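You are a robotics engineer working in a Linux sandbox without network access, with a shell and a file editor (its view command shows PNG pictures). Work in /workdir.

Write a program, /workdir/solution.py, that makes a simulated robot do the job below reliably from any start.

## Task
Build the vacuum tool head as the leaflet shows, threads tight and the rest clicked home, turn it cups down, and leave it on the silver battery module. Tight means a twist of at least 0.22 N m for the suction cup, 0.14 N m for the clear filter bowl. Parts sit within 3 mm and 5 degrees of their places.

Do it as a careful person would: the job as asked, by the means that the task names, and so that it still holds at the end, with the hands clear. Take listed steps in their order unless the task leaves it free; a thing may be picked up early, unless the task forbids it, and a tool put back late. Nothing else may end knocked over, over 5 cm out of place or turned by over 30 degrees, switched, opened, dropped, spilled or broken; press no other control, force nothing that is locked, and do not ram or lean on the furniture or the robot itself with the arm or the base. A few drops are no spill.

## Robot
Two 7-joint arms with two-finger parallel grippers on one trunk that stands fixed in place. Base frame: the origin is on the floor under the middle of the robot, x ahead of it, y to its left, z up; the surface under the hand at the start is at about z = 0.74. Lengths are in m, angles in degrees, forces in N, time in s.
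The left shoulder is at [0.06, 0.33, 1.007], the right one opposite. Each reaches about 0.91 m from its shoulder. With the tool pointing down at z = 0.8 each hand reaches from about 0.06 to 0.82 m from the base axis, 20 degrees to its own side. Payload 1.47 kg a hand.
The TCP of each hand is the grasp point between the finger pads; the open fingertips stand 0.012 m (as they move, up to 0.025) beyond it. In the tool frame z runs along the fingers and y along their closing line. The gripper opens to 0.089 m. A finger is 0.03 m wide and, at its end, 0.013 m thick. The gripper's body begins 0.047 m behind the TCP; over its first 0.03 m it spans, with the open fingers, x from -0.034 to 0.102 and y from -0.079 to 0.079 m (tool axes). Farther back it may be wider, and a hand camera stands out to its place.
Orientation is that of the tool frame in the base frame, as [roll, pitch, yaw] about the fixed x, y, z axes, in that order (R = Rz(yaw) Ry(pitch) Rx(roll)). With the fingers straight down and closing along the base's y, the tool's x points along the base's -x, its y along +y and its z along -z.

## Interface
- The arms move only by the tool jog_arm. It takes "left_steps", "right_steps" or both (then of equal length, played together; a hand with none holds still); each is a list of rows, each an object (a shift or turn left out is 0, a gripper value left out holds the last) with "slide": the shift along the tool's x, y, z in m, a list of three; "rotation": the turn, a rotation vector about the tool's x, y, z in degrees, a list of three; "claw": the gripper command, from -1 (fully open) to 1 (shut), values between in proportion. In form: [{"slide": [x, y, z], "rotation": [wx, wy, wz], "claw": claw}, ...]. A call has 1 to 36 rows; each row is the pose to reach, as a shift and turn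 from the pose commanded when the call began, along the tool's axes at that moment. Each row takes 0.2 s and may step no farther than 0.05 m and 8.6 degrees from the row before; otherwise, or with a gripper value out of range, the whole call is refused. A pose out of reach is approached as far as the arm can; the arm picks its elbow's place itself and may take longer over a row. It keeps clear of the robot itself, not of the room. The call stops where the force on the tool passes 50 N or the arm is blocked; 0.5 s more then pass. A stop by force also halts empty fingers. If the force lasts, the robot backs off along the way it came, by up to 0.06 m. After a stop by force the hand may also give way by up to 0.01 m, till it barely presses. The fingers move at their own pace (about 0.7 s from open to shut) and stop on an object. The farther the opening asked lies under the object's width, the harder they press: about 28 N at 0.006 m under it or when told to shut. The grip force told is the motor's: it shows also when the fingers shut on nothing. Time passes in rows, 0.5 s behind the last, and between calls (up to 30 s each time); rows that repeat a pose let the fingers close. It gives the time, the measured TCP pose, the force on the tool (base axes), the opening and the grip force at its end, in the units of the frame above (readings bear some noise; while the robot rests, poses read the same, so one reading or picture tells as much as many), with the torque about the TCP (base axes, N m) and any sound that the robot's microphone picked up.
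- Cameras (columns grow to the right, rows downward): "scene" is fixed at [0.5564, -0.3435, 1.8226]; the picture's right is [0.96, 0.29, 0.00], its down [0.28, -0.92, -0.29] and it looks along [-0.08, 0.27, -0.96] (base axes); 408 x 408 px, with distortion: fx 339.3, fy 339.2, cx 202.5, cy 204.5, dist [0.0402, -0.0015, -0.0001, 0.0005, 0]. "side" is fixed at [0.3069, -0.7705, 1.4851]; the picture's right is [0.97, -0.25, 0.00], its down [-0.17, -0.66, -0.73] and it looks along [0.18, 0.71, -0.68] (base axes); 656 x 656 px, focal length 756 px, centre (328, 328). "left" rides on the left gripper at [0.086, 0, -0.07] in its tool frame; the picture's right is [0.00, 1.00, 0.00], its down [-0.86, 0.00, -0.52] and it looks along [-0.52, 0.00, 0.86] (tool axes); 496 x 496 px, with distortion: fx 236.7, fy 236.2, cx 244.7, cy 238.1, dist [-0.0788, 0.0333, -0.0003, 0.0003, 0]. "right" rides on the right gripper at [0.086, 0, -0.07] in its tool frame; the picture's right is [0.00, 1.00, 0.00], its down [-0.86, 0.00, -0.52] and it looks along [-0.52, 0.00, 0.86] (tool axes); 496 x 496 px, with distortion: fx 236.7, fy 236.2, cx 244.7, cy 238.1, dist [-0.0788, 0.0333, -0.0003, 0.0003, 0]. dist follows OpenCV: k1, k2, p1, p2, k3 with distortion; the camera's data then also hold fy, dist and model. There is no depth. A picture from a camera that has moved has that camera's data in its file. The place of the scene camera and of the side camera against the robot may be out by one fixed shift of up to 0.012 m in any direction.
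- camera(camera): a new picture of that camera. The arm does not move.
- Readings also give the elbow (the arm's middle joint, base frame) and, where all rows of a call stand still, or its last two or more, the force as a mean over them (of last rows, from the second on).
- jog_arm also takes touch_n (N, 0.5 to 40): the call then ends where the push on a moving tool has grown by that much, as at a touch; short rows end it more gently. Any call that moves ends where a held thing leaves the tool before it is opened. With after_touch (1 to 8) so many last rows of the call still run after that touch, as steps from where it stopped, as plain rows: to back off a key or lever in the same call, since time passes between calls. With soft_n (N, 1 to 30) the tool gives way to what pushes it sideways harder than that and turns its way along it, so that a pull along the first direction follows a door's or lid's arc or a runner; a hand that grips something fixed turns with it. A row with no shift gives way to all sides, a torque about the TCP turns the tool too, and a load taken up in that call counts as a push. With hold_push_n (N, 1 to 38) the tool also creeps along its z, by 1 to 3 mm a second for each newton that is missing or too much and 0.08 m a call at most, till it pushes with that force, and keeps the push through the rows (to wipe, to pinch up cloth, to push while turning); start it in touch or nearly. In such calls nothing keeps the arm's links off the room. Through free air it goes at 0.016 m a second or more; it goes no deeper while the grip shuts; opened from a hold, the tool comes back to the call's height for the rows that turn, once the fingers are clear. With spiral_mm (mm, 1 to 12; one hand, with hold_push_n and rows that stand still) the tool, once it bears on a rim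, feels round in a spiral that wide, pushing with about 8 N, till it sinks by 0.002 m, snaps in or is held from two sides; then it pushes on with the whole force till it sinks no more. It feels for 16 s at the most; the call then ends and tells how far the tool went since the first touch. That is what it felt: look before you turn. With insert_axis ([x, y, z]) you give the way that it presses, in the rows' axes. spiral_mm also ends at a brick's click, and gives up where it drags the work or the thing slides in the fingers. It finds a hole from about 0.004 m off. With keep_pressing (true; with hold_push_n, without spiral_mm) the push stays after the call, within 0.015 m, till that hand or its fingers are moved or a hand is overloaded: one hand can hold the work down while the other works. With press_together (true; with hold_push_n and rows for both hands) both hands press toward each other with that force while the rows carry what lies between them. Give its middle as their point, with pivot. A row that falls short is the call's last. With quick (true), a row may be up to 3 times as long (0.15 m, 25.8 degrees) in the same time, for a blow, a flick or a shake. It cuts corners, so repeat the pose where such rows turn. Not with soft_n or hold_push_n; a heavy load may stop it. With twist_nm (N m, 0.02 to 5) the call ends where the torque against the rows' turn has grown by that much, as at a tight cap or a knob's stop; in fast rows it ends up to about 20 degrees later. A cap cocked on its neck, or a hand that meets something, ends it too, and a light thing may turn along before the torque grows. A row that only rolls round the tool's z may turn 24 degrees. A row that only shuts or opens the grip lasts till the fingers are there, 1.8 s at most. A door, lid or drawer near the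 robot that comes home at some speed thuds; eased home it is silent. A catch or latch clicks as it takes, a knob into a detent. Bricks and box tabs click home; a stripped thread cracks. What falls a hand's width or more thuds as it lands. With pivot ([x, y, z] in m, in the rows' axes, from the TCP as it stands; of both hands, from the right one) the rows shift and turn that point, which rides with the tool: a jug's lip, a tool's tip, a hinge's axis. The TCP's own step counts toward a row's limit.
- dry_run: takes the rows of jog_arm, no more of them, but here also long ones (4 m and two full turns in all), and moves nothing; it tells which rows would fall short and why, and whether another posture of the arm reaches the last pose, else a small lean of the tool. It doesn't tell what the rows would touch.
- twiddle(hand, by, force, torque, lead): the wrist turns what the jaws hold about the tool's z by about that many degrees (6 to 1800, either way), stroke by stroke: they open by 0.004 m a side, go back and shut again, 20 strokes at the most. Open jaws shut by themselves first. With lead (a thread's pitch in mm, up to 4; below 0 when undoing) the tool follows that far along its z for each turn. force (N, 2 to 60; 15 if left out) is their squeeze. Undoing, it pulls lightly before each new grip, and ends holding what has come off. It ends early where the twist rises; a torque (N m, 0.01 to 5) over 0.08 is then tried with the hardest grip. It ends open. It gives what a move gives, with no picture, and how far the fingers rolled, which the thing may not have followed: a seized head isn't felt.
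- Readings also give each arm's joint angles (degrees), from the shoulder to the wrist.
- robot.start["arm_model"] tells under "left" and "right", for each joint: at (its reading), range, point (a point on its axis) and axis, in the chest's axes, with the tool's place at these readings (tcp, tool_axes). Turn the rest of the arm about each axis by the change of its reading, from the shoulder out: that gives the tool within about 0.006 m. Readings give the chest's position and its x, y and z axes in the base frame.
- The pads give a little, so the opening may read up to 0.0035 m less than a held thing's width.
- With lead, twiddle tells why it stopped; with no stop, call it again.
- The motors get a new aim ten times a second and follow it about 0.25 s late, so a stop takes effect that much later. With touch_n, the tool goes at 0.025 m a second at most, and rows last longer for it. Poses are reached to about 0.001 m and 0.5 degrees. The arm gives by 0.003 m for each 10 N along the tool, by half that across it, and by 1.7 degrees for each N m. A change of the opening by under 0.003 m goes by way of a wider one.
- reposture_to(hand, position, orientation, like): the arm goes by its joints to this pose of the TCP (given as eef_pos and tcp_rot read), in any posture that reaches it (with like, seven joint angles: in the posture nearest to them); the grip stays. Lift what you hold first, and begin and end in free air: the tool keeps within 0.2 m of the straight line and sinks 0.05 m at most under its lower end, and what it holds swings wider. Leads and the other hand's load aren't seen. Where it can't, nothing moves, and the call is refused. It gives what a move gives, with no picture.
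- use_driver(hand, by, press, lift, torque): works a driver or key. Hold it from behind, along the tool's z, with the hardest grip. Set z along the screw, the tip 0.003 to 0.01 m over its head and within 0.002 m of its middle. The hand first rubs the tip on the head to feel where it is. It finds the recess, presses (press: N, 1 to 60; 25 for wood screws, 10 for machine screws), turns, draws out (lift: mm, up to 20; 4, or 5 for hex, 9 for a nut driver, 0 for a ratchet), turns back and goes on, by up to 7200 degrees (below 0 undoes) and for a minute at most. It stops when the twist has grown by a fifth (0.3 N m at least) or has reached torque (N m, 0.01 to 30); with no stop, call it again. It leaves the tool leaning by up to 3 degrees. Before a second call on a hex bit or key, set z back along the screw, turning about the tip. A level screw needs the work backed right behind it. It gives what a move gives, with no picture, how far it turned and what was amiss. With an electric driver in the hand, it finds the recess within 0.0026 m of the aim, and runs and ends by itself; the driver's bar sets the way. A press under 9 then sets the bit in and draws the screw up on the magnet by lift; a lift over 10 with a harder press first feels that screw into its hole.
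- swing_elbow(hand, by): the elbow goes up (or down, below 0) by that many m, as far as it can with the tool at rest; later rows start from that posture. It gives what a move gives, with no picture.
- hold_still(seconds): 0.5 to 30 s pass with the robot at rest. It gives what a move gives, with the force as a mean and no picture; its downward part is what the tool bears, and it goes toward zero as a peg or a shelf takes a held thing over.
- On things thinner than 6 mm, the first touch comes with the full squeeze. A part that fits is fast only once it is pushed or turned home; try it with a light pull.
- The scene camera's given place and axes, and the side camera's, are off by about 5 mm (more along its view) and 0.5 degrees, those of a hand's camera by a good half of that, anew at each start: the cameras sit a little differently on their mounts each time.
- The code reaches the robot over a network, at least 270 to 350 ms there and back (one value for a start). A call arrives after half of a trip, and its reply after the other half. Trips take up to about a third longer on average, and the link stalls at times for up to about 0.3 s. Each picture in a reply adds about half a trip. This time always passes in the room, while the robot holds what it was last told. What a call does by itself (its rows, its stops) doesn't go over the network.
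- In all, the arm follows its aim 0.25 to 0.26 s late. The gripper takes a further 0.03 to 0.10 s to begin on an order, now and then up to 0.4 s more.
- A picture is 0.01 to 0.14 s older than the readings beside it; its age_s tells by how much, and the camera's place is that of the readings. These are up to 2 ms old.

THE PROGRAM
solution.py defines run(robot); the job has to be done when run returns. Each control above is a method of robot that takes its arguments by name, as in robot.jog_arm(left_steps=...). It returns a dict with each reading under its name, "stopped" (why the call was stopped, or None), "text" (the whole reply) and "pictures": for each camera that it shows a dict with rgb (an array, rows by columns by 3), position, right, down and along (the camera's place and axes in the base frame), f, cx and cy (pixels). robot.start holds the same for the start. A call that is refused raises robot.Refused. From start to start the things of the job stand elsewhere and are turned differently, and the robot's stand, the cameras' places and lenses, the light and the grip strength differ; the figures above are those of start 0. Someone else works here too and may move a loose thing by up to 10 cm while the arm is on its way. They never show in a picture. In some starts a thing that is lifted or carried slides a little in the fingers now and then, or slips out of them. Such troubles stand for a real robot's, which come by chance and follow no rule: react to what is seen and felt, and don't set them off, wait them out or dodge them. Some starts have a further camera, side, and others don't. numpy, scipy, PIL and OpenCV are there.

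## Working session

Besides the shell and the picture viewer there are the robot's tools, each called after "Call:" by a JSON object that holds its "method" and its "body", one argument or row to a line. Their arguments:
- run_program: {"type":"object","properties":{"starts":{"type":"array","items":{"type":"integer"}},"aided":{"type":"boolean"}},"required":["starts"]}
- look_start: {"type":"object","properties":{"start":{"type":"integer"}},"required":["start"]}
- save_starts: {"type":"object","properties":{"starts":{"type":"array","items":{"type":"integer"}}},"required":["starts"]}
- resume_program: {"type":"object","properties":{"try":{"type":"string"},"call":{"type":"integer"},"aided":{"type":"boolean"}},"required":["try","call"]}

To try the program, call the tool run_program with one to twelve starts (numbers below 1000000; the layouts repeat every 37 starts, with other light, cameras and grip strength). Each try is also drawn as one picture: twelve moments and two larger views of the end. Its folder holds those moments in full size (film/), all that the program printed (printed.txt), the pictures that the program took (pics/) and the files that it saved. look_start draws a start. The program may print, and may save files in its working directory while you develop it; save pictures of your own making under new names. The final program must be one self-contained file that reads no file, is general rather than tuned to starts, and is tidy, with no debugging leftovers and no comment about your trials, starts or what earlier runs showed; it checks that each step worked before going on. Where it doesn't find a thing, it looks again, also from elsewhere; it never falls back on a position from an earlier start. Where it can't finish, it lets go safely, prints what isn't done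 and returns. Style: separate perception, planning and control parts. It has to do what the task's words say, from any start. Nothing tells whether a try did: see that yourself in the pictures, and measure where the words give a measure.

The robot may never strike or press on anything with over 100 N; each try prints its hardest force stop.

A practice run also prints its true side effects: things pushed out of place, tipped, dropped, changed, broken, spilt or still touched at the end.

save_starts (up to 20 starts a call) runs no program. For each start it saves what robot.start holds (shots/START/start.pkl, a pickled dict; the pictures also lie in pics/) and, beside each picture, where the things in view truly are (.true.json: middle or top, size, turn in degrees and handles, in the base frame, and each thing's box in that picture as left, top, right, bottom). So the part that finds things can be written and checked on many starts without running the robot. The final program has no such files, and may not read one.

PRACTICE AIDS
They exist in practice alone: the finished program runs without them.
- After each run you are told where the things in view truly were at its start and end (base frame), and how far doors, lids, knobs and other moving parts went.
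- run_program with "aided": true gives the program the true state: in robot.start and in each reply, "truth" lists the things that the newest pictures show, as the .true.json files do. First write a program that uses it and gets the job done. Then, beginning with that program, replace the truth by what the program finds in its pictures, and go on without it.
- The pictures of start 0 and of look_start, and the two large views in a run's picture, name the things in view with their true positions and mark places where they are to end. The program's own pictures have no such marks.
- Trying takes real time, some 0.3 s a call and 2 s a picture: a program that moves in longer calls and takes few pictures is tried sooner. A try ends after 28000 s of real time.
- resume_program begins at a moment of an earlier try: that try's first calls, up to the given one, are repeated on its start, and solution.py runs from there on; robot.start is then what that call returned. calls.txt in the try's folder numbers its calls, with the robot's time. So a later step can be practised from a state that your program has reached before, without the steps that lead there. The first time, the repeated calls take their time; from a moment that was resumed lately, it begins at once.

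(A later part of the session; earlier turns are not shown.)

```bash
cd /workdir && cat src/c_perception.py
```

```text
# ======================================================================================
# Perception
# ======================================================================================

BENCH_RGB = np.array([70.0, 105.0, 105.0])
CAMERA_IN_TOOL = Pose((0.086, 0, -0.07), np.array([[0, 1, 0], [-0.8564, 0, -0.5163], [-0.5163, 0, 0.8564]]).T)


def bench_colour(rgb):
    """The bench's colour in this picture, which sets the white balance; None if little of it shows."""
    pixels = rgb[::2, ::2].reshape(-1, 3).astype(np.float32)
    r, g, b = pixels.T
    teal = (g > 1.18 * r) & (b > 1.1 * r) & (b < 1.2 * g) & (g > 35)
    if teal.sum() < 800:
        return None
    pixels = pixels[teal]
    return np.median(pixels[pixels[:, 1] >= np.percentile(pixels[:, 1], 30)], axis=0)


def colour_labels(balanced):
    r, g, b = cv2.GaussianBlur(balanced, (0, 0), 0.7).transpose(2, 0, 1) + 6
    redness, blueness = r / g, b / g
    plain = (blueness > 0.8) & (blueness < 1.16) & (redness < 1.25)
    rules = [((redness > 1.6) & (blueness > np.where(redness > 2.9, 0.6, 0.76)) & (r > 28), RED),
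             ((redness > 1.4) & (blueness <= 0.76) & (r > 70), ORANGE),
             ((redness > 0.85) & (redness <= 1.4) & (blueness < 0.68) & (g > 60), YELLOW),
             ((blueness >= 1.16) & (redness < 1.0) & (b > 55), BLUE),
             ((g < 48) | (plain & (redness > 0.8) & (g < 84)), BLACK),
             (plain & (redness <= 0.8), BENCH),
             (plain & (g > 125), WHITE),
             (plain, GREY)]
    return np.select([rule for rule, _ in rules], [label for _, label in rules], OTHER).astype(np.uint8)


class View:
    """A hand camera's picture. The camera's true place is its stated one times its mount."""

    def __init__(self, picture, mount, balance, opening):
        self.mount = mount
        axes = np.array([picture["right"], picture["down"], picture["along"]]).T
        self.stated = Pose(picture["position"], Rotation.from_matrix(axes).as_matrix())
        self.focal = np.array([picture["f"], picture.get("fy", picture["f"])])
        self.centre = np.array([picture["cx"], picture["cy"]])
        self.distortion = np.array(picture.get("dist", np.zeros(5)), float)
        self.image = (picture["rgb"] * (BENCH_RGB / balance)).astype(np.float32)
        self.labels = colour_labels(self.image)
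        self.glare = picture["rgb"].max(2) > 245
        self.tool = self.stated @ CAMERA_IN_TOOL.inverse()
        self.gripper = Body(gripper_solids(opening)[:6], self.tool)

    @property
    def pose(self):
        return self.stated @ self.mount.pose

    def lens(self, seen):
        """Pixels of points given in the camera's frame."""
        flat = np.clip(seen[..., :2] / np.maximum(seen[..., 2:], 1e-3), -3, 3)
        x, y = flat[..., 0], flat[..., 1]
        r = x * x + y * y
        k1, k2, p1, p2, k3 = self.distortion
        radial = 1 + r * (k1 + r * (k2 + r * k3))
        bent = np.stack([x * radial + 2 * p1 * x * y + p2 * (r + 2 * x * x),
                         y * radial + p1 * (r + 2 * y * y) + 2 * p2 * x * y], -1)
        return bent * self.focal + self.centre

    def project(self, points):
        return self.lens(self.pose.inverse()(points))

    def on_level(self, pixel, z):
        """The point at height z that a pixel shows; None if its ray does not go down."""
        flat = (np.array(pixel, float) - self.centre) / self.focal
        flat = cv2.undistortPoints(flat.reshape(1, 1, 2), np.eye(3), self.distortion).ravel()
        pose = self.pose
        ray = pose.R @ np.r_[flat, 1]
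        return pose.p + ray * (z - pose.p[2]) / ray[2] if ray[2] < -0.2 else None

    def inside(self, pixels, border=0):
        size = np.array(self.labels.shape[::-1])
        return ((pixels >= border) & (pixels <= size - 1 - border)).all(-1)

    def shows(self, points, blockers=(), margin=MM):
        """Which points are in the picture and hidden neither by the hand nor by the blockers."""
        pixels = self.project(points)
        free, eye = self.inside(pixels, 4), self.pose.p
        free[free] = ~self.gripper.hides(eye, points[free], margin)
        for body in blockers:
            outline = self.project(body.corners)
            near = free & ((pixels > outline.min(0) - 6) & (pixels < outline.max(0) + 6)).all(1)
            if near.any():
                free[near] = ~body.hides(eye, points[near], margin)
        return free

    def labels_at(self, points):
        pixels = np.rint(self.project(points)).astype(int)
        within = self.inside(pixels)
        found = np.full(within.shape, UNSEEN, np.uint8)
        found[within] = self.labels[pixels[within][:, 1], pixels[within][:, 0]]
        return found

    def paint(self, canvas, body, grow=0, by_solid=False):
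        """Draws the body's solids on a canvas of the picture's size, the far ones first."""
        eye = self.pose.p
        outlines = [body.pose(solid.corners) for solid in body.solids]
        for index in np.argsort([-np.linalg.norm(points.mean(0) - eye) for points in outlines]):
            hull = cv2.convexHull(np.rint(self.project(outlines[index]) * 16).astype(np.int32))
            cv2.fillConvexPoly(canvas, hull, int(index) + 1 if by_solid else 1, shift=4)
            if grow:
                cv2.polylines(canvas, [hull], True, 1, thickness=2 * grow, shift=4)
        return canvas

    def masked_labels(self, blockers, subject=None):
        """The colour labels, unseen where the hand or a blocker is, except where the subject stands in front."""
        covered, behind = np.zeros_like(self.labels), np.zeros_like(self.labels)
        for body in [self.gripper, *blockers]:
            is_behind = subject and not body.hides(self.pose.p, subject.corners, 0).any()
            self.paint(behind if is_behind else covered, body, grow=2)
        if subject:
            covered |= behind & ~self.paint(np.zeros_like(behind), subject, grow=3)
        return np.where(covered > 0, UNSEEN, self.labels)

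    def metal_apart(self, labels):
        """The labels with the pale ones sorted into the cold white of metal and the warm white of plastic."""
        _, g, b = cv2.GaussianBlur(self.image, (0, 0), 1.0).transpose(2, 0, 1) + 6
        pale = np.where((b > 0.972 * g) | self.glare, METAL, WHITE).astype(np.uint8)
        return np.where(np.isin(labels, (GREY, WHITE)), pale, labels)


@dataclass
class Mount:
    """How a camera sits off its stated place, in its own frame."""
    pose: Pose = field(default_factory=Pose)


# -------------------------------------------------------------------- fitting models to edges

def visible_edges(view, bodies, blockers, step):
    """The edges of the bodies that the view should show, as points and directions in the base frame."""
    eye = view.pose.p
    points, ways = [], []
    for body in bodies:
        local_eye = body.pose.inverse()(eye)
        for solid in body.solids:
            some_points, some_ways = solid.edges(local_eye, step)
            points.append(body.pose(some_points))
            ways.append(some_ways @ body.pose.R.T)
    points, ways = np.concatenate(points), np.concatenate(ways)
    keep = view.shows(points, blockers)
    for body in bodies:
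        keep[keep] = ~body.hides(eye, points[keep], -0.2 * MM)
    return points[keep], ways[keep]


def find_edges(view, points, ways, reach):
    """Searches across each model edge for the picture's edge: its pixel, the normal, and a weight."""
    pixels = view.project(points)
    along = unit(view.project(points + ways * 0.2 * MM) - pixels)
    normal = np.c_[along[:, 1], -along[:, 0]]
    offsets = np.arange(-reach - 1, reach + 1.01, 0.25)
    line = pixels[:, None] + normal[:, None] * offsets[None, :, None]
    profile = sum(cv2.remap(view.image, (line + along[:, None] * k).astype(np.float32), None, cv2.INTER_CUBIC,
                            borderMode=cv2.BORDER_REPLICATE) for k in (-1, 0, 1)) / 3
    slope, offsets = np.linalg.norm(profile[:, 4:] - profile[:, :-4], axis=2), offsets[2:-2]
    before, here, after = slope[:, :-2], slope[:, 1:-1], slope[:, 2:]
    peaks = here * ((here >= before) & (here > after))
    best = np.arange(len(points)), (peaks * np.exp(-(offsets[1:-1] / reach) ** 2)).argmax(1)
    bend = np.minimum(before[best] - 2 * here[best] + after[best], -1e-6)
    offset = offsets[1:-1][best[1]] + 0.25 * np.clip(0.5 * (before[best] - after[best]) / bend, -1, 1)
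    return pixels + normal * offset[:, None], normal, np.clip((peaks[best] - 4) / 14, 0, 1)


@dataclass
class Fit:
    pose: Pose
    support: float      # the share of the model's visible edge that the pictures bear out
    count: int          # how many edge points were in view


SLIDING = np.diag([0.03, 0.03, 0, 0, 0, 0])[:2]
SEATED = np.diag([0.0005, 0.0005, 0.005, 0, 0, 0])[:3]
PLANAR = np.diag([0.03, 0.03, 0, 0, 0, 0.3])[[0, 1, 5]]
TUMBLING = np.diag([0.03, 0.03, 0.005, 0.2, 0.2, 0.3])
SWAYING = np.diag([0.01, 0.01, 0.01, 0.05, 0.05, 0.05])
MOUNT_PLAY = np.diag([0.004, 0.004, 0.008, 0.006, 0.006, 0.006])


def fit_model(views, bodies_at, start, freedom, reaches, blockers=(), step=2 * MM, free_mount=False):
    """Moves a model till its edges lie on those of the pictures.

    bodies_at gives the model's bodies at a pose. Each row of freedom is a change of pose by one
    standard deviation. reaches are the search widths in pixels, one for each round. With free_mount
    the mount that the views share is fitted too, and is left as fitted.
    """
    mount = views[0].mount
    first_mount, split = mount.pose, len(freedom)
    x = np.zeros(split + 6 * free_mount)

    def poses(x):
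        return start.varied(x[:split] @ freedom), first_mount.varied(x[split:] @ MOUNT_PLAY) if free_mount else None

    def misses(x):
        (pose, mounted), across = poses(x), []
        for view, points, pixels, normal, _ in edges:
            in_camera = (view.stated @ (mounted or view.mount.pose)).inverse() @ pose
            across.append(((view.lens(in_camera(points)) - pixels) * normal).sum(1))
        return np.concatenate(across)

    for reach in reaches:
        pose, edges = poses(x)[0], []
        for view in views:
            points, ways = visible_edges(view, bodies_at(pose), blockers, step)
            if len(points):
                edges.append((view, pose.inverse()(points), *find_edges(view, points, ways, reach)))
        if not edges:
            return Fit(start, 0.0, 0)
        strength = np.concatenate([edge[4] for edge in edges])
        miss = misses(x)
        slopes = np.array([(misses(x + 1e-4 * axis) - miss) / 1e-4 for axis in np.eye(len(x))]).T
        change = np.zeros(len(x))
        for scale in (reach / 2, reach / 3, reach / 4, reach / 4):
            weight = strength / (1 + ((miss + slopes @ change) / scale) ** 2) ** 2
            change = -np.linalg.solve(slopes.T @ (slopes * weight[:, None]) + np.eye(len(x)),
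                                      slopes.T @ (miss * weight) + x)
        x = x + change
        if free_mount:
            mount.pose = poses(x)[1]
    support = float(np.mean((np.abs(misses(x)) < 0.8) * np.minimum(2 * strength, 1)))
    return Fit(poses(x)[0], support, len(strength))


# -------------------------------------------------------------------- the frame and the module

class Grid:
    """Square cells over the part of the room that the arms work in."""
    CELL = 0.005
    LOW, HIGH = np.array([0.2, -0.7]), np.array([1.05, 0.75])

    @classmethod
    def points(cls, z):
        x, y = (np.arange(low, high, cls.CELL) for low, high in zip(cls.LOW, cls.HIGH))
        return np.stack(np.broadcast_arrays(x[:, None], y[None, :], z), -1)

    @classmethod
    def labels(cls, view, z):
        """The view's colour labels laid on the level z."""
        pixels = view.project(cls.points(z)).astype(np.float32)
        return cv2.remap(view.masked_labels(()), pixels, None, cv2.INTER_NEAREST, borderValue=UNSEEN)


def find_rectangles(views, z, half_size, band, count):
    """Likely poses of a pale rectangle at height z with bare bench in a band around it."""
    laid = np.array([Grid.labels(view, z) for view in views])
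    seen = np.maximum((laid != UNSEEN).sum(0), 1)
    bench = ((laid == BENCH).sum(0) / seen).astype(np.float32)
    pale = (np.isin(laid, (GREY, WHITE)).sum(0) / seen).astype(np.float32)
    radius = int((np.hypot(*half_size) + band[1]) / Grid.CELL) + 1
    offsets = np.stack(np.mgrid[-radius:radius + 1, -radius:radius + 1], -1) * Grid.CELL
    yaws, scores = np.arange(0, 180, 5), []
    for yaw in yaws:
        beyond = (np.abs(offsets @ turn("z", yaw)[:2, :2]) - half_size).max(-1)
        within, around = (beyond < 0).astype(np.float32), ((beyond > band[0]) & (beyond < band[1])).astype(np.float32)
        scores.append(cv2.filter2D(pale - bench, -1, within / within.sum(), borderType=cv2.BORDER_CONSTANT)
                      + cv2.filter2D(bench - pale / 2, -1, around / around.sum(), borderType=cv2.BORDER_CONSTANT))
    best, best_yaw = np.max(scores, axis=0), yaws[np.argmax(scores, axis=0)]
    places, found = Grid.points(BENCH_Z), []
    for _ in range(count):
        cell = np.unravel_index(best.argmax(), best.shape)
        found.append(Pose(places[cell], turn("z", best_yaw[cell])))
        best[np.linalg.norm(places - places[cell], axis=-1) < 0.06] = -np.inf
    return found


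def search_frame(views, frame_at):
    """The frame's pose from wide views, or None."""
    fits = [fit_model(views, frame_at, Pose(guess.p, guess.R @ turn("z", flip)), PLANAR, (6, 4, 3, 2), step=3 * MM)
            for guess in find_rectangles(views, BENCH_Z + 0.026, (0.1, 0.049), (0.003, 0.02), 3) for flip in (0, 180)]

    def merit(fit):
        dark = [solid.surface(np.arange(12) * np.pi / 6, np.full(12, 0.7)) for solid in FRAME[5:7]]
        labels = np.concatenate([view.labels_at(fit.pose(np.concatenate(dark))) for view in views])
        return fit.support + 0.3 * np.mean(labels == BLACK) if fit.count > 80 else 0

    best = max(fits, key=merit)
    return best.pose if merit(best) > 0.4 else None


def search_module(views):
    """The battery module's pose from wide views, or None."""
    guesses = find_rectangles(views, BENCH_Z + MODULE_HEIGHT, (0.137, 0.075), (0.004, 0.05), 2)
    fits = [fit_model(views, lambda pose: [Body(MODULE, pose)], guess @ Pose((along, 0, 0)), PLANAR, (8, 5, 3, 2),
                      step=4 * MM) for guess, along in product(guesses, (-0.008, 0, 0.008))]
    best = max(fits, key=lambda fit: fit.support * (fit.count > 80))
    note('module', best.pose.p * 1000, best.pose.yaw, '%.2f' % best.support, best.count)  # DEV
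    return best.pose if best.support > 0.55 else None


def fit_head(views, frame, freedom=SWAYING):
    """Fits the head's top side near a pose of the frame; the fit's pose is the frame's too."""
    fits = [fit_model(views, lambda pose: [Body(HEAD_TOP, pose @ TURNED_OVER)], frame, freedom, reaches)
            for reaches in ((5, 4, 2.5, 1.5), (16, 12, 8, 6, 4, 2.5, 1.5))]
    return max(fits, key=lambda fit: fit.support * (fit.count > 80))


def search_head(views):
    """The frame's pose if the head stands cups down on the bench or on the module; else None."""
    fits = []
    for level in (BENCH_Z + HEAD_HEIGHT, BENCH_Z + HEAD_HEIGHT + MODULE_HEIGHT):
        places = []
        for _, _, place in PartFinder(views, (), Ground(level - 0.015)).patches(FLANGE):
            if all(apart(place, other) > 0.01 for other in places):
                places.append(np.r_[place[:2], level])
        fits += [fit_head(views, Pose(place, turn("z", yaw)) @ TURNED_OVER, PLANAR)
                 for place, yaw in product(places, range(0, 180, 15))]
    best = max(fits, key=lambda fit: fit.support, default=None)
    return best.pose if best and best.support > 0.55 else None


def calibrate(views, frame_at, frame_pose):
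    """Fits a hand camera's mount and the frame's pose together, from views around the frame."""
    return fit_model(views, frame_at, frame_pose, PLANAR, (12, 9, 6, 4, 3, 2, 1.5, 1.5), free_mount=True)


# -------------------------------------------------------------------- loose parts

@dataclass
class Ground:
    """A level that parts rest on, and its colours."""
    level: float
    colours: tuple = ()


ON_BENCH = Ground(BENCH_Z, (BENCH,))
ON_PLATE = Ground(BENCH_Z + PLATE_TOP * MM, (METAL, BENCH))


@dataclass(eq=False)
class Part:
    kind: Kind
    pose: Pose
    score: float = 1.0      # how well its colours and edges agree with the pictures
    evidence: float = 0.0   # edge points that the pictures bear out, less those that they do not

    @cached_property
    def body(self):
        return Body(self.kind.solids, self.pose)

    @property
    def middle(self):
        return self.pose(UP * self.kind.height / 2)

    @property
    def lowest(self):
        return self.body.corners[:, 2].min()

    @property
    def upright(self):
        return self.pose.R[2, 2] > 0.95

    @property
    def inverted(self):
        return self.pose.R[2, 2] < -0.9

    @property
    def ground(self):
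        return ON_PLATE if self.lowest > BENCH_Z + 0.018 else ON_BENCH


def resting(kind, place, lean, yaw):
    """A part resting with its middle over the place, its axis leaning from upright toward the yaw."""
    part = Part(kind, Pose(place, turn("z", yaw) @ turn("y", lean)))
    return Part(kind, part.pose.shifted(place - np.r_[part.middle[:2], part.lowest]))


def colour_match(view, labels, part, ground):
    """How well the part's colours and outline agree with the labels; None if it is mostly unseen."""
    if not view.inside(view.project(part.middle), 3):
        return None
    drawn = view.paint(np.zeros_like(labels), part.body, by_solid=True)
    left, top, width, height = cv2.boundingRect(drawn)
    pad = 3 + max(width, height) // 5
    window = np.s_[max(top - pad, 0):top + height + pad, max(left - pad, 0):left + width + pad]
    drawn, labels = drawn[window], labels[window]
    depth = cv2.distanceTransform((drawn > 0).astype(np.uint8), cv2.DIST_L2, 3)
    beyond = cv2.distanceTransform((drawn == 0).astype(np.uint8), cv2.DIST_L2, 3)
    seen = labels != UNSEEN
    coloured, right = np.zeros_like(seen), np.zeros_like(seen)
    for index, solid in enumerate(part.kind.solids):
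        if solid.colours:
            coloured |= (drawn == index + 1) & (depth > 1.5)
            right |= (drawn == index + 1) & np.isin(labels, solid.colours)
    around = (beyond > 1) & (beyond < pad) & seen
    if (coloured & seen).sum() < max(6, 0.6 * coloured.sum()) or around.sum() < 10:
        return None
    spill = np.mean(labels[around] == part.kind.colour)
    bare = np.mean(np.isin(labels[around], ground.colours))
    return right[coloured & seen].mean() * max(1 - 1.5 * spill, 0) * min(1, 0.3 + 2 * bare)


class PartFinder:
    """Finds loose parts on one level in a set of views, leaving out what the blockers cover."""

    def __init__(self, views, blockers, ground, subject=None):
        self.views, self.blockers, self.ground = views, blockers, ground
        self.labels = [view.masked_labels(blockers, subject) for view in views]
        if METAL in ground.colours:
            self.labels = [view.metal_apart(labels) for view, labels in zip(views, self.labels)]

    def score(self, part):
        matches = [colour_match(view, labels, part, self.ground) for view, labels in zip(self.views, self.labels)]
        matches = sorted((match for match in matches if match is not None), reverse=True)
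        if not matches:
            return 0.0
        return float(np.mean(matches[:max(2, len(matches) - 1)])) * (0.9 if len(matches) == 1 < len(self.views) else 1)

    def is_gone(self, part):
        """Whether some view shows bare bench where the part should be."""
        for view, labels in zip(self.views, self.labels):
            if view.inside(view.project(part.middle), 10):
                if np.mean(labels[view.paint(np.zeros_like(labels), part.body) > 0] == BENCH) > 0.7:
                    return True
        return False

    def refine(self, part, freedom=None):
        if freedom is None:
            freedom = SLIDING if abs(part.pose.R[2, 2]) > 0.95 else PLANAR
        views = [view for view in self.views if view.inside(view.project(part.middle), 3)]
        if not views:
            return Part(part.kind, part.pose, 0.0)
        to_middle = Pose(UP * part.kind.height / 2)
        fit = fit_model(views, lambda pose: [Body(part.kind.solids, pose @ to_middle.inverse())], part.pose @ to_middle,
                        freedom, (4, 2.5, 1.5), self.blockers, step=1.5 * MM)
        fitted = Part(part.kind, fit.pose @ to_middle.inverse(), evidence=fit.count * (2 * fit.support - 1))
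        fitted.score = self.score(fitted) * min(1, 0.2 + fit.support)
        return fitted

    def pinpoint(self, part):
        """The part's exact place, if it is within about a centimetre of where it is thought to be."""
        offsets = [np.array([x, y, 0]) * 0.004 for x, y in product(range(-2, 3), repeat=2) if abs(x * y) < 4]
        return likeliest([self.refine(Part(part.kind, part.pose.shifted(offset))) for offset in offsets])

    def patches(self, kind):
        """The views and centre pixels of the patches that have the kind's colour and about its size."""
        for view, labels in zip(self.views, self.labels):
            mask = cv2.morphologyEx((labels == kind.colour).astype(np.uint8), cv2.MORPH_OPEN, np.ones((2, 2)))
            _, _, stats, centres = cv2.connectedComponentsWithStats(mask)
            for area, centre in zip(stats[1:, cv2.CC_STAT_AREA], centres[1:]):
                place = view.on_level(centre, self.ground.level + kind.height / 2)
                if place is None or (place[:2] < Grid.LOW).any() or (place[:2] > Grid.HIGH).any():
                    continue
                disc = np.pi * (kind.radius * view.focal[0] / np.linalg.norm(place - view.pose.p)) ** 2
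                if 0.35 * disc < area < 10 * disc:
                    yield view, centre, place

    def guesses(self, kind, view, pixel, lean):
        """The likelier ways for a part to rest at that lean with its colour at the pixel."""
        coloured = [solid for solid in kind.solids if kind.colour in solid.colours]
        middle, top = (coloured[0].z0 + coloured[-1].z1) / 2, coloured[-1].z1
        guesses = []
        for yaw, height in product(range(0, 360, 20), [middle]) if lean % 180 else product([0], [middle, top]):
            pose = resting(kind, UP * self.ground.level, lean, yaw).pose
            patch = pose(UP * height)
            guess = Part(kind, pose.shifted(view.on_level(pixel, patch[2]) - patch))
            guess.score = self.score(guess)
            guesses.append(guess)
        guesses.sort(key=lambda guess: -guess.score)
        return [guess for guess in guesses[:6] if guess.score > max(0.2, 0.8 * guesses[0].score)]

    def find(self, kind, leans, where, least):
        """The parts of the kind that rest at one of the leans, in places that pass the test where."""
        found = []
        for view, pixel, place in self.patches(kind):
            if where(place) and all(apart(place, part.middle) > 0.012 or part.score < 0.7 for part in found):
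                fitted = [self.refine(guess) for lean in leans for guess in self.guesses(kind, view, pixel, lean)]
                if fitted and likeliest(fitted).score > least:
                    found.append(likeliest(fitted))
        return distinct(found)


def likeliest(parts):
    """Of readings of one thing that agree about equally well, the one that explains the most edges."""
    best = max(part.score for part in parts)
    return max((part for part in parts if part.score >= 0.88 * best), key=lambda part: part.evidence)


def overlap(part, other):
    return apart(part.middle, other.middle) < 0.8 * (part.kind.radius + other.kind.radius)


def distinct(parts):
    """Of parts that claim the same place, keeps the likeliest; the surest come first."""
    kept = []
    while parts:
        surest = max(parts, key=lambda part: part.score)
        kept.append(likeliest([part for part in parts if overlap(part, surest)]))
        parts = [part for part in parts if not overlap(part, surest)]
    return kept


def fit_in_hand(view, kind, held):
    """Fits a held part's pose in the tool frame. It can slide and turn only along the pads."""
    x, y, z = view.tool.R.T
    freedom = np.array([[*x * MM, 0, 0, 0], [*y * 0.5 * MM, 0, 0, 0], [*z * 3 * MM, 0, 0, 0], [0, 0, 0, *y * 0.03]])
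    fits = [fit_model([view], lambda pose: [Body(kind.solids, pose)], (view.tool @ held).shifted(-UP * sag * MM),
                      freedom, (4, 3, 2, 1.5, 1.5), step=MM) for sag in range(-4, 21, 4)]
    best = max(fits, key=lambda fit: fit.support)
    return Fit(view.tool.inverse() @ best.pose, best.support, best.count)


# -------------------------------------------------------------------- the bench and the leaflet

class Bench:
    """The cells that some view shows as bare bench, and how far each cell lies from the bench's edge."""

    def __init__(self, views):
        self.bare = np.any([Grid.labels(view, BENCH_Z) == BENCH for view in views], axis=0)
        wide = cv2.morphologyEx(self.bare.astype(np.uint8), cv2.MORPH_OPEN, np.ones((5, 5)))
        _, patches, stats, _ = cv2.connectedComponentsWithStats(wide)
        largest = patches == 1 + stats[1:, cv2.CC_STAT_AREA].argmax()
        top = cv2.fillConvexPoly(np.zeros_like(wide), cv2.convexHull(cv2.findNonZero(largest.astype(np.uint8))), 1)
        self.margins = cv2.distanceTransform(np.pad(top, 1), cv2.DIST_L2, 3)[1:-1, 1:-1] * Grid.CELL

    def margin(self, points):
        cells = np.clip(np.rint((points[..., :2] - Grid.LOW) / Grid.CELL), 0, np.array(self.bare.shape) - 1).astype(int)
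        return self.margins[cells[..., 0], cells[..., 1]]


def search_leaflet(views, bench, others):
    """The leaflet's stand as a slab leaning back from its front edge; None if it does not show."""
    places = Grid.points(BENCH_Z)
    pale = np.any([np.isin(Grid.labels(view, BENCH_Z), (GREY, WHITE)) for view in views], axis=0) & ~bench
    for body in others:
        pale &= body.distance(places.reshape(-1, 3) + UP * 0.02).reshape(pale.shape) > 0.03
    pale = cv2.morphologyEx(pale.astype(np.uint8), cv2.MORPH_OPEN, np.ones((9, 9))) > 0
    front = pale[8:] & ~pale[7:-1] & bench[6:-2] & bench[:-8]
    front &= (bench[::-1].cumsum(0)[::-1].max(1) > 0)[8:, None]
    columns = np.flatnonzero(front.any(0))
    edge = places[8 + front.argmax(0)[columns], columns, :2]
    best = np.zeros((0, 2))
    for yaw in range(-30, 31):
        depth = edge @ turn("z", yaw)[:2, 0]
        together = np.abs(depth[:, None] - depth) < Grid.CELL
        if len(edge) and together.sum(1).max() > len(best):
            best, best_yaw = edge[together[together.sum(1).argmax()]], yaw
    if len(best) < 40:
        return None
    half = np.ptp(best[:, 1]) / 2 / MM + 10
    middle = np.r_[(best.min(0) + best.max(0)) / 2, BENCH_Z]
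    return Body([Block((0, -half, 0), (100, half, 305))], Pose(middle, turn("z", best_yaw) @ turn("y", 29)))
```

```bash
cd /workdir && cat src/f_scene.py src/e_control.py
```

```text
# ======================================================================================
# What is known of the things on the bench
# ======================================================================================

class Scene:
    def __init__(self):
        self.seats = leaflet_seats()
        self.frame = self.module = self.leaflet = self.bench = None
        self.parts = []

    # ---------------------------------------------------------------- the frame and its seats

    def on_seat(self, seat, height=None, frame=None):
        return Part(seat.kind, (frame or self.frame) @ Pose(seat.point(height or seat.height)))

    def assembly_at(self, frame):
        return [Body(FRAME, frame)] + [self.on_seat(seat, frame=frame).body for seat in self.seats if seat.height]

    @property
    def fixtures(self):
        return self.assembly_at(self.frame) + [Body(MODULE, self.module)]

    def obstacles(self, but=None):
        loose = [part.body for part in self.parts if part is not but]
        return self.fixtures + loose + ([self.leaflet] if self.leaflet else [])

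    @property
    def next_seat(self):
        return next((seat for seat in self.seats if not seat.height), None)

    @property
    def due_seat(self):
        """The seat to work on next, if any. Screwed parts of one kind are all started before any is tightened."""
        empty = self.next_seat
        before = self.seats[:self.seats.index(empty)] if empty else self.seats
        slack = [seat for seat in before if seat.thread and not seat.tight and not (empty and seat.kind is empty.kind)]
        return slack[0] if slack else empty

    def seat_of(self, kind):
        return next(seat for seat in self.seats if seat.kind is kind)

    @property
    def cups_down(self):
        return self.frame.R[2, 2] < -0.99

    @property
    def delivered(self):
        """Whether the head stands with all its cups on the module's top."""
        lips = self.module.inverse()(self.frame([(x * MM, y * MM, HEAD_HEIGHT) for x, y in STUDS]))
        return (np.abs(lips - UP * MODULE_HEIGHT) < [*(MODULE[0].high[:2] - 0.015), 0.008]).all()

    def track_frame(self, view, blockers=(), pivot=None):
        """Follows the frame through small moves, or through a turn about a pivot that was screwed on."""
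        blockers = [*blockers, *(part.body for part in self.parts), Body(MODULE, self.module)]
        trials = [(self.frame, (6, 4, 2.5, 1.5)), (self.frame, (20, 14, 9, 6, 4, 2.5, 1.5))]
        if pivot is not None:
            trials += [(self.frame @ Pose(pivot, turn("z", -angle)) @ Pose(-pivot), (10, 7, 4, 2.5, 1.5))
                       for angle in range(4, 25, 4)]
        for guess, reaches in trials:
            fit = fit_model([view], self.assembly_at, guess, PLANAR, reaches, blockers)
            note('frame', self.frame.change_to(fit.pose)[[0, 1, 5]] * [1000, 1000, 57.3], '%.2f' % fit.support, fit.count)  # DEV
            if fit.support > 0.55 and fit.count > 100:
                self.frame = fit.pose
                return
        self.frame = search_frame([view], self.assembly_at) or self.frame
        raise Setback("the frame is not where it was")

    def find_frame(self, views):
        """Finds the frame where it was or elsewhere, and the finished head also cups down."""
        fit = fit_model(views, self.assembly_at, self.frame, PLANAR, (4, 3, 2, 1.5))
        found = fit.pose if fit.support > 0.55 and not self.cups_down else None
        found = found or (None if self.next_seat else search_head(views)) or search_frame(views, self.assembly_at)
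        note('find frame %.2f' % fit.support, found and (found.p * 1000, found.yaw, found.R[2, 2]))  # DEV
        if found is None:
            raise Setback("the frame is not to be seen")
        self.frame = found

    def fit_on(self, seat, views, heights):
        """Fits the seat's part to the views, on the seat and near one of the heights."""
        others = [Body(FRAME, self.frame)] + [self.on_seat(other).body for other in self.seats
                                              if other.height and other is not seat and other.kind is not FILTER]
        fits = [fit_model(views, lambda pose: [Body(seat.kind.solids, pose)], self.on_seat(seat, height).pose,
                          SEATED, (4, 2.5, 1.5), others, step=MM) for height in heights]
        fit = max(fits, key=lambda fit: fit.support)
        note('sits', seat.kind.name, self.frame.inverse()(fit.pose.p) * 1000 - [*seat.at, 0], np.array(heights), '%.2f' % fit.support, fit.count)  # DEV
        return fit

    def height_on(self, seat, views, heights):
        """The height of a part that the views show on the seat near one of the heights; None if there is none."""
        fit = self.fit_on(seat, views, heights)
        return (fit.pose.p[2] - BENCH_Z) / MM if fit.support > 0.6 and fit.count > 40 else None

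    def is_seated(self, seat, views):
        height = self.height_on(seat, views, [seat.height])
        return height is not None and abs(height - seat.height) < 3

    def check_seats(self, views):
        """Takes the seats as empty again whose parts the views should show but do not."""
        for seat in self.seats[::-1]:
            fit = self.fit_on(seat, views, [seat.height]) if seat.height else None
            if fit and fit.count > 60 and fit.support < 0.35:
                seat.height, seat.tight = None, False

    def check_next_seat(self, views):
        """Looks whether a part that was let go has come to rest on the seat that it was meant for."""
        seat = self.next_seat
        height = self.height_on(seat, views, (seat.home, seat.home + seat.thread, seat.mouth - 1))
        if height is not None and height > seat.home - 3:
            self.parts.append(self.on_seat(seat, height))

    # ---------------------------------------------------------------- loose parts

    def loose(self, kind):
        return [part for part in self.parts if part.kind is kind]

    def missing(self, kind):
        return sum(seat.kind is kind and not seat.height for seat in self.seats) - len(self.loose(kind))

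    @property
    def missing_kinds(self):
        return [kind for kind in KINDS if self.missing(kind) > 0]

    def finder(self, views, ground=ON_BENCH, subject=None):
        """A finder for parts on the bench or on the frame; the subject is a known part, which may be on a seat."""
        bodies = self.fixtures
        if ground is ON_PLATE:
            bodies = [body for body in [Body([solid], self.frame) for solid in FRAME[2:]] + bodies[1:]
                      if not subject or apart(body.corners.mean(0), subject.middle) > 0.005]
        return PartFinder(views, bodies, ground, subject and subject.body)

    def is_unclaimed(self, place, ground, but=None):
        """Whether the ground reaches to this place, and no known part is there."""
        over_plate = (np.abs(self.frame.inverse()(place)) < FRAME[0].high + 0.005)[:2].all()
        return ((ground is ON_BENCH or over_plate)
                and all(part is but or apart(place, part.middle) > part.kind.radius + 0.004 for part in self.parts))

    def search_parts(self, views, ground, leans_of, least):
        """Adds the missing parts that the views show at the leans of their kinds."""
        finder = self.finder(views, ground) if self.missing_kinds else None
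        for part in distinct([part for kind in self.missing_kinds for part in finder.find(
                kind, leans_of(kind), lambda place: self.is_unclaimed(place, ground), least)]):
            if self.missing(part.kind) > 0 and not any(overlap(part, other) for other in self.parts):
                self.parts.append(part)
                note('found', part.kind.name, part.middle * 1000, '%.2f' % part.score, part.pose.R[:, 2])  # DEV

    def update_parts(self, views):
        """Forgets the parts whose places are bare and looks for missing ones that stand on the bench."""
        finder = self.finder(views)
        self.parts = [part for part in self.parts if not finder.is_gone(part)]
        self.search_parts(views, ON_BENCH, lambda kind: [lean for lean in (0, *kind.leans) if not lean % 180], 0.72)

    def search_fallen(self, views, least):
        for ground in (ON_BENCH, ON_PLATE):
            self.search_parts(views, ground, lambda kind: (0, *kind.leans), least)

    def examine(self, part, views):
        """What close views show of a part near where it is thought to be; if it does not rest freely, it may lean."""
        kind, readings = part.kind, []
        for propped, leans in ((False, (0, *kind.leans)), (True, (45, 90))):
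            for ground in (ON_BENCH, ON_PLATE) if all(reading.score < 0.8 for reading in readings) else ():
                finder = self.finder(views, ground)
                found = finder.find(kind, leans, least=0.3, where=lambda place: (
                    apart(place, part.middle) < 0.05 and self.is_unclaimed(place, ground, but=part)))
                readings += [finder.refine(seen, TUMBLING) if propped else seen for seen in found]
        if not readings:
            raise Setback(f"the {kind.name} is not where it was")
        note('examined', kind.name, likeliest(readings).middle * 1000, likeliest(readings).pose.R[:, 2], [(round(p.score, 2), round(p.evidence)) for p in readings])  # DEV
        return likeliest(readings)

    def replace(self, part, reading):
        self.parts[self.parts.index(part)] = reading
        return reading


# ======================================================================================
# Control
# ======================================================================================

FELL_SHORT = "it fell short"


class Link:
    """The robot's controls, with the latest readings and the sounds heard."""

    def __init__(self, robot):
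        self.robot, self.readings, self.sounds = robot, robot.start, ""

    def call(self, control, **arguments):
        try:
            self.readings = getattr(self.robot, control)(**arguments)
        except self.robot.Refused as refusal:
            raise Setback(f"{control} was refused: {refusal}") from refusal
        self.sounds += f" {self.readings.get('heard', '')}"
        return self.readings

    def can_play(self, **steps):
        """Whether the arms would reach every row; nothing moves."""
        try:
            return "fall short" not in self.robot.dry_run(**steps)["text"]
        except self.robot.Refused:
            return False


def rows(steps, opening=None):
    """jog_arm rows for steps in the tool's frame; their rotation vectors run on past half a turn."""
    claw = {} if opening is None else {"claw": float(np.clip(1 - 2 * opening / FULL_OPENING, -1, 1))}
    made, last = [], np.zeros(3)
    for step in steps:
        short = Rotation.from_matrix(step.R).as_rotvec(degrees=True)
        last = min((short, short - 360 * unit(short)), key=lambda vector: np.linalg.norm(vector - last))
        made.append({"slide": step.p.tolist(), "rotation": last.tolist(), **claw})
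    return made


def line(start, goal, step, spin=0.0, turn_step=8.0):
    """Poses along a straight line; spin is the part of the turn that goes about the vertical."""
    spun = Pose(start.p, turn("z", spin) @ start.R)
    change = spun.change_to(goal)
    angle = abs(spin) + np.degrees(np.linalg.norm(change[3:]))
    count = 1 + int(max(np.linalg.norm(change[:3]) / step, angle / turn_step))
    poses = []
    for share in np.arange(1, count + 1) / count:
        pose = spun.varied(share * change)
        poses.append(Pose(pose.p, turn("z", (share - 1) * spin) @ pose.R))
    return poses


class Hand:
    """One arm with its gripper and camera."""

    def __init__(self, link, name):
        self.link, self.name = link, name
        self.side = 1 if name == "left" else -1
        start = link.robot.start
        self.shoulder = np.array(start["chest position"]) + start["arm_model"][name]["point"][0]
        self.parking = tool_pose((0.33, self.side * 0.48, BENCH_Z + 0.31), self.side * 30)
        self.mount, self.balance = Mount(), BENCH_RGB
        self.aim = self.pose    # estimate of the commanded pose, which rows are counted from

    # ---------------------------------------------------------------- sensing

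    def read(self, key):
        return self.link.readings[f"{self.name}_{key}"]

    @property
    def pose(self):
        return Pose(self.read("eef_pos"), turn("xyz", self.read("tcp_rot")))

    @property
    def opening(self):
        return self.read("opening")

    @property
    def body(self):
        return Body(gripper_solids(self.opening), self.pose)

    def is_at(self, goal, tolerance):
        error = self.pose.change_to(goal)
        return np.linalg.norm(error[:3]) < tolerance and np.linalg.norm(error[3:]) < np.radians(4)

    def swing_of(self, pose):
        """How far the camera is turned from pointing away from the shoulder."""
        return wrap(tool_yaw(pose) - heading(pose.p - self.shoulder))

    @property
    def is_wound(self):
        """Whether the upper arm has worked itself round, or the wrist is about to flip."""
        joints = self.read("joint angles")
        return abs(joints[2]) > 85 or joints[5] < 15

    @property
    def is_gripping(self):
        return self.read("grip_force") > 5

    def push(self):
        """The mean upward force on the resting tool."""
        return self.link.call("hold_still", seconds=0.8)[f"{self.name}_mean force"][2]

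    def view_of(self, picture):
        balance = bench_colour(picture["rgb"])
        self.balance = self.balance if balance is None else balance
        return View(picture, self.mount, self.balance, self.opening)

    def look(self):
        return self.view_of(self.link.robot.camera(camera=self.name)["pictures"][self.name])

    # ---------------------------------------------------------------- moving

    def play(self, steps, opening=None, **options):
        """Plays steps from the commanded pose as one call; tells why they were stopped, if they were."""
        stopped = self.link.call("jog_arm", **{f"{self.name}_steps": rows(steps, opening)}, **options)["stopped"]
        meant = self.aim @ steps[-1]
        error = self.pose.change_to(meant)
        arrived = not stopped and np.linalg.norm(error[:3]) < 2 * MM and np.linalg.norm(error[3:]) < 0.02
        self.aim = self.pose.varied(0.6 * error) if arrived else self.pose
        return stopped

    def follow(self, poses, opening=None, **options):
        """Moves through the poses, in one row for each where they are close enough together."""
        for first in range(0, len(poses), 16):
            some, back = [self.aim, *poses[first:first + 16]], self.aim.inverse()
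            steps = [back @ pose for a, b in zip(some, some[1:]) for pose in line(a, b, 0.045, turn_step=8.2)]
            stopped = self.play(steps, opening, **options)
            if stopped or not self.is_at(some[-1], 0.012):
                return stopped or FELL_SHORT
        return None

    def move(self, goal, opening=None, step=0.025, **options):
        return self.follow(line(self.aim, goal, step), opening, **options)

    def carry(self, goal, opening=None):
        """Moves gently in a straight line that has to be free."""
        stopped = self.follow(line(self.aim, goal, 0.015, turn_step=5) + [goal], opening)
        if stopped:
            raise Setback(f"the {self.name} hand did not get there: {stopped}")

    def feel_to(self, goal, force=4.0, step=0.004):
        """Moves slowly toward the goal; tells whether a touch ended the move."""
        return bool(self.move(goal, step=step, touch_n=force))

    def settle(self, goal):
        """Moves to a goal close by, and corrects what is left sideways."""
        for _ in range(3):
            if self.follow(line(self.aim, goal, 0.004) + [goal], touch_n=5):
                raise Setback(f"the {self.name} hand met something")
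            if apart(self.pose.p, goal.p) < 0.5 * MM:
                return

    def rise(self, height=None):
        goal = overhead(self.aim) if height is None else self.aim.shifted(UP * height)
        stopped = goal.p[2] > self.aim.p[2] + MM and self.move(goal, step=0.015)
        if stopped and stopped != FELL_SHORT:
            raise Setback(f"the {self.name} hand was stopped on its way up: {stopped}")

    def route(self, goal):
        """Poses from over the hand to over the goal at a safe height, turning the way that the wrist allows."""
        up, over = overhead(self.aim), overhead(goal)
        spin = (self.swing_of(over) - self.swing_of(up)
                + wrap(heading(over.p - self.shoulder) - heading(up.p - self.shoulder)))
        return [up] + [drawn_in(self.shoulder, pose) for pose in line(up, over, 0.03, spin)]

    def reaches(self, goal):
        """Whether the arm, as it stands, can travel to the goal."""
        back, route = self.aim.inverse(), self.route(goal)
        steps = [back @ pose for pose in [*route[::3], route[-1], goal]]
        return self.link.can_play(**{f"{self.name}_steps": rows(steps)})

    def travel(self, goal, opening=None, lowered=list):
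        """Goes up, across, and feels its way down; by way of its parking place if the arm cannot go straight."""
        for detour in (self.is_wound and not self.is_gripping, True):
            if detour:
                self.unwind()
            route = lowered(self.route(goal))
            self.rise(route[0].p[2] - self.aim.p[2])
            stopped = self.follow(route[1:], opening)
            if stopped != FELL_SHORT:
                break
        if not stopped and route[-1].p[2] > goal.p[2] + MM:
            stopped = self.move(goal, step=0.01, touch_n=6)
        if not stopped and not self.is_at(goal, 0.004):
            stopped = self.move(goal)
        if stopped or not self.is_at(goal, 0.004):
            raise Setback(f"the {self.name} hand did not get there: {stopped or FELL_SHORT}")

    def descend(self, goal, approach):
        """Lines up that far over the goal, and goes straight down to it with a light touch."""
        above = goal.shifted(UP * approach)
        if self.follow(line(self.aim, above, 0.004) + line(above, goal, 0.005) + [goal], touch_n=5):
            raise Setback(f"the fingers of the {self.name} hand met something")

    def reposture(self, goal):
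        """Goes by the joints to a pose, in the posture with the elbow up; tells whether there was a way."""
        like = [-self.side * heading(goal.p - self.shoulder), -10, 0, 115, 0, 70, 0]
        angles = Rotation.from_matrix(goal.R).as_euler("xyz", degrees=True)
        try:
            self.link.call("reposture_to", hand=self.name, position=goal.p.tolist(), orientation=angles.tolist(),
                           like=[float(angle) for angle in like])
        except Setback:
            return False
        self.aim = self.pose
        return True

    def unwind(self):
        """Parks in the posture with the elbow up, by way of a place where the upper arm stands upright."""
        outward = self.parking.p - self.shoulder
        stage = self.parking.shifted(unit(outward) * [0.15, 0.15, 0])
        self.rise()
        swing = wrap(heading(outward) - heading(self.aim.p - self.shoulder))
        stopped = self.move(Pose(stage.p, turn("z", swing) @ self.aim.R))
        if stopped and stopped != FELL_SHORT:
            raise Setback(f"the {self.name} hand did not get there: {stopped}")
        if not self.reposture(self.parking):
            self.reposture(stage)
            self.move(self.parking)

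    def park(self):
        if not self.is_wound and not self.is_at(self.parking, 0.02):
            self.travel(self.parking)
        if self.is_wound:
            self.unwind()

    def withdraw(self):
        """Lets go, and gets clear: upward if the fingers point down, and backward if they are level."""
        if self.is_gripping:
            self.set_opening(min(self.opening + 0.008, FULL_OPENING))
        if self.pose.R[2, 2] > -0.4:
            self.carry(self.aim @ Pose(-UP * 0.1))
            self.carry(tool_pose(self.aim.p + (0, self.side * 0.12, 0), 0))
        self.rise()

    def roll(self, degrees, step=22.0, pitch=0.0, **options):
        """Turns about the tool's axis, following a thread; tells why it was stopped, if it was."""
        calls = 1 + int(abs(degrees) / min(160, 30 * step))
        count = 1 + int(abs(degrees) / calls / step)
        angles = np.arange(1, count + 1) * degrees / calls / count
        for _ in range(calls):
            stopped = self.play([Pose(UP * pitch * angle / 360, turn("z", angle)) for angle in angles], **options)
            if stopped:
                return stopped
        return None

    def wrench(self, torque, pitch):
        """Twists what the fingers hold with their hardest grip; tells why it was stopped, if it was."""
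        stopped = self.link.call("twiddle", hand=self.name, by=30, force=60, torque=torque, lead=pitch / MM)["stopped"]
        self.aim = self.pose
        return stopped

    def wind_back(self, goal, degrees):
        """Turns the open fingers back by about that many degrees, and ends at the goal."""
        self.roll(-degrees)
        if self.move(goal, step=0.005):
            raise Setback(f"the {self.name} hand met something")

    def set_opening(self, opening):
        self.play([Pose()], opening)

    def grasp(self, width):
        """Shuts the fingers and makes sure that they hold something that wide."""
        self.set_opening(0)
        if not self.holds(width):
            raise Setback(f"the {self.name} hand shut to {self.opening / MM:.0f} mm instead of {width / MM:.0f}")

    def holds(self, width):
        return -0.001 - 0.2 * width < self.opening - width < 0.004


@dataclass
class Grip:
    """A part in a hand. held is the pose, in the tool frame, of the footing that it will be put down on;
    stance is the part's pose on that footing."""
    hand: Hand
    kind: Kind
    width: float
    held: Pose
    stance: Pose = field(default_factory=Pose)

    @property
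    def pose(self):
        return self.hand.pose @ self.held

    @property
    def height(self):
        """Of the footing over the bench, in millimetres."""
        return (self.pose.p[2] - BENCH_Z) / MM

    @property
    def is_kept(self):
        return self.hand.holds(self.width)

    def part_at(self, tool):
        return Part(self.kind, tool @ self.held @ self.stance)

    def tool_at(self, foot, yaw):
        """The tool pose that stands the footing on a point."""
        return Pose(foot, turn("z", yaw)) @ self.held.inverse()

    def check(self):
        if not self.is_kept:
            raise Setback(f"the {self.kind.name} is no longer in the hand")
```

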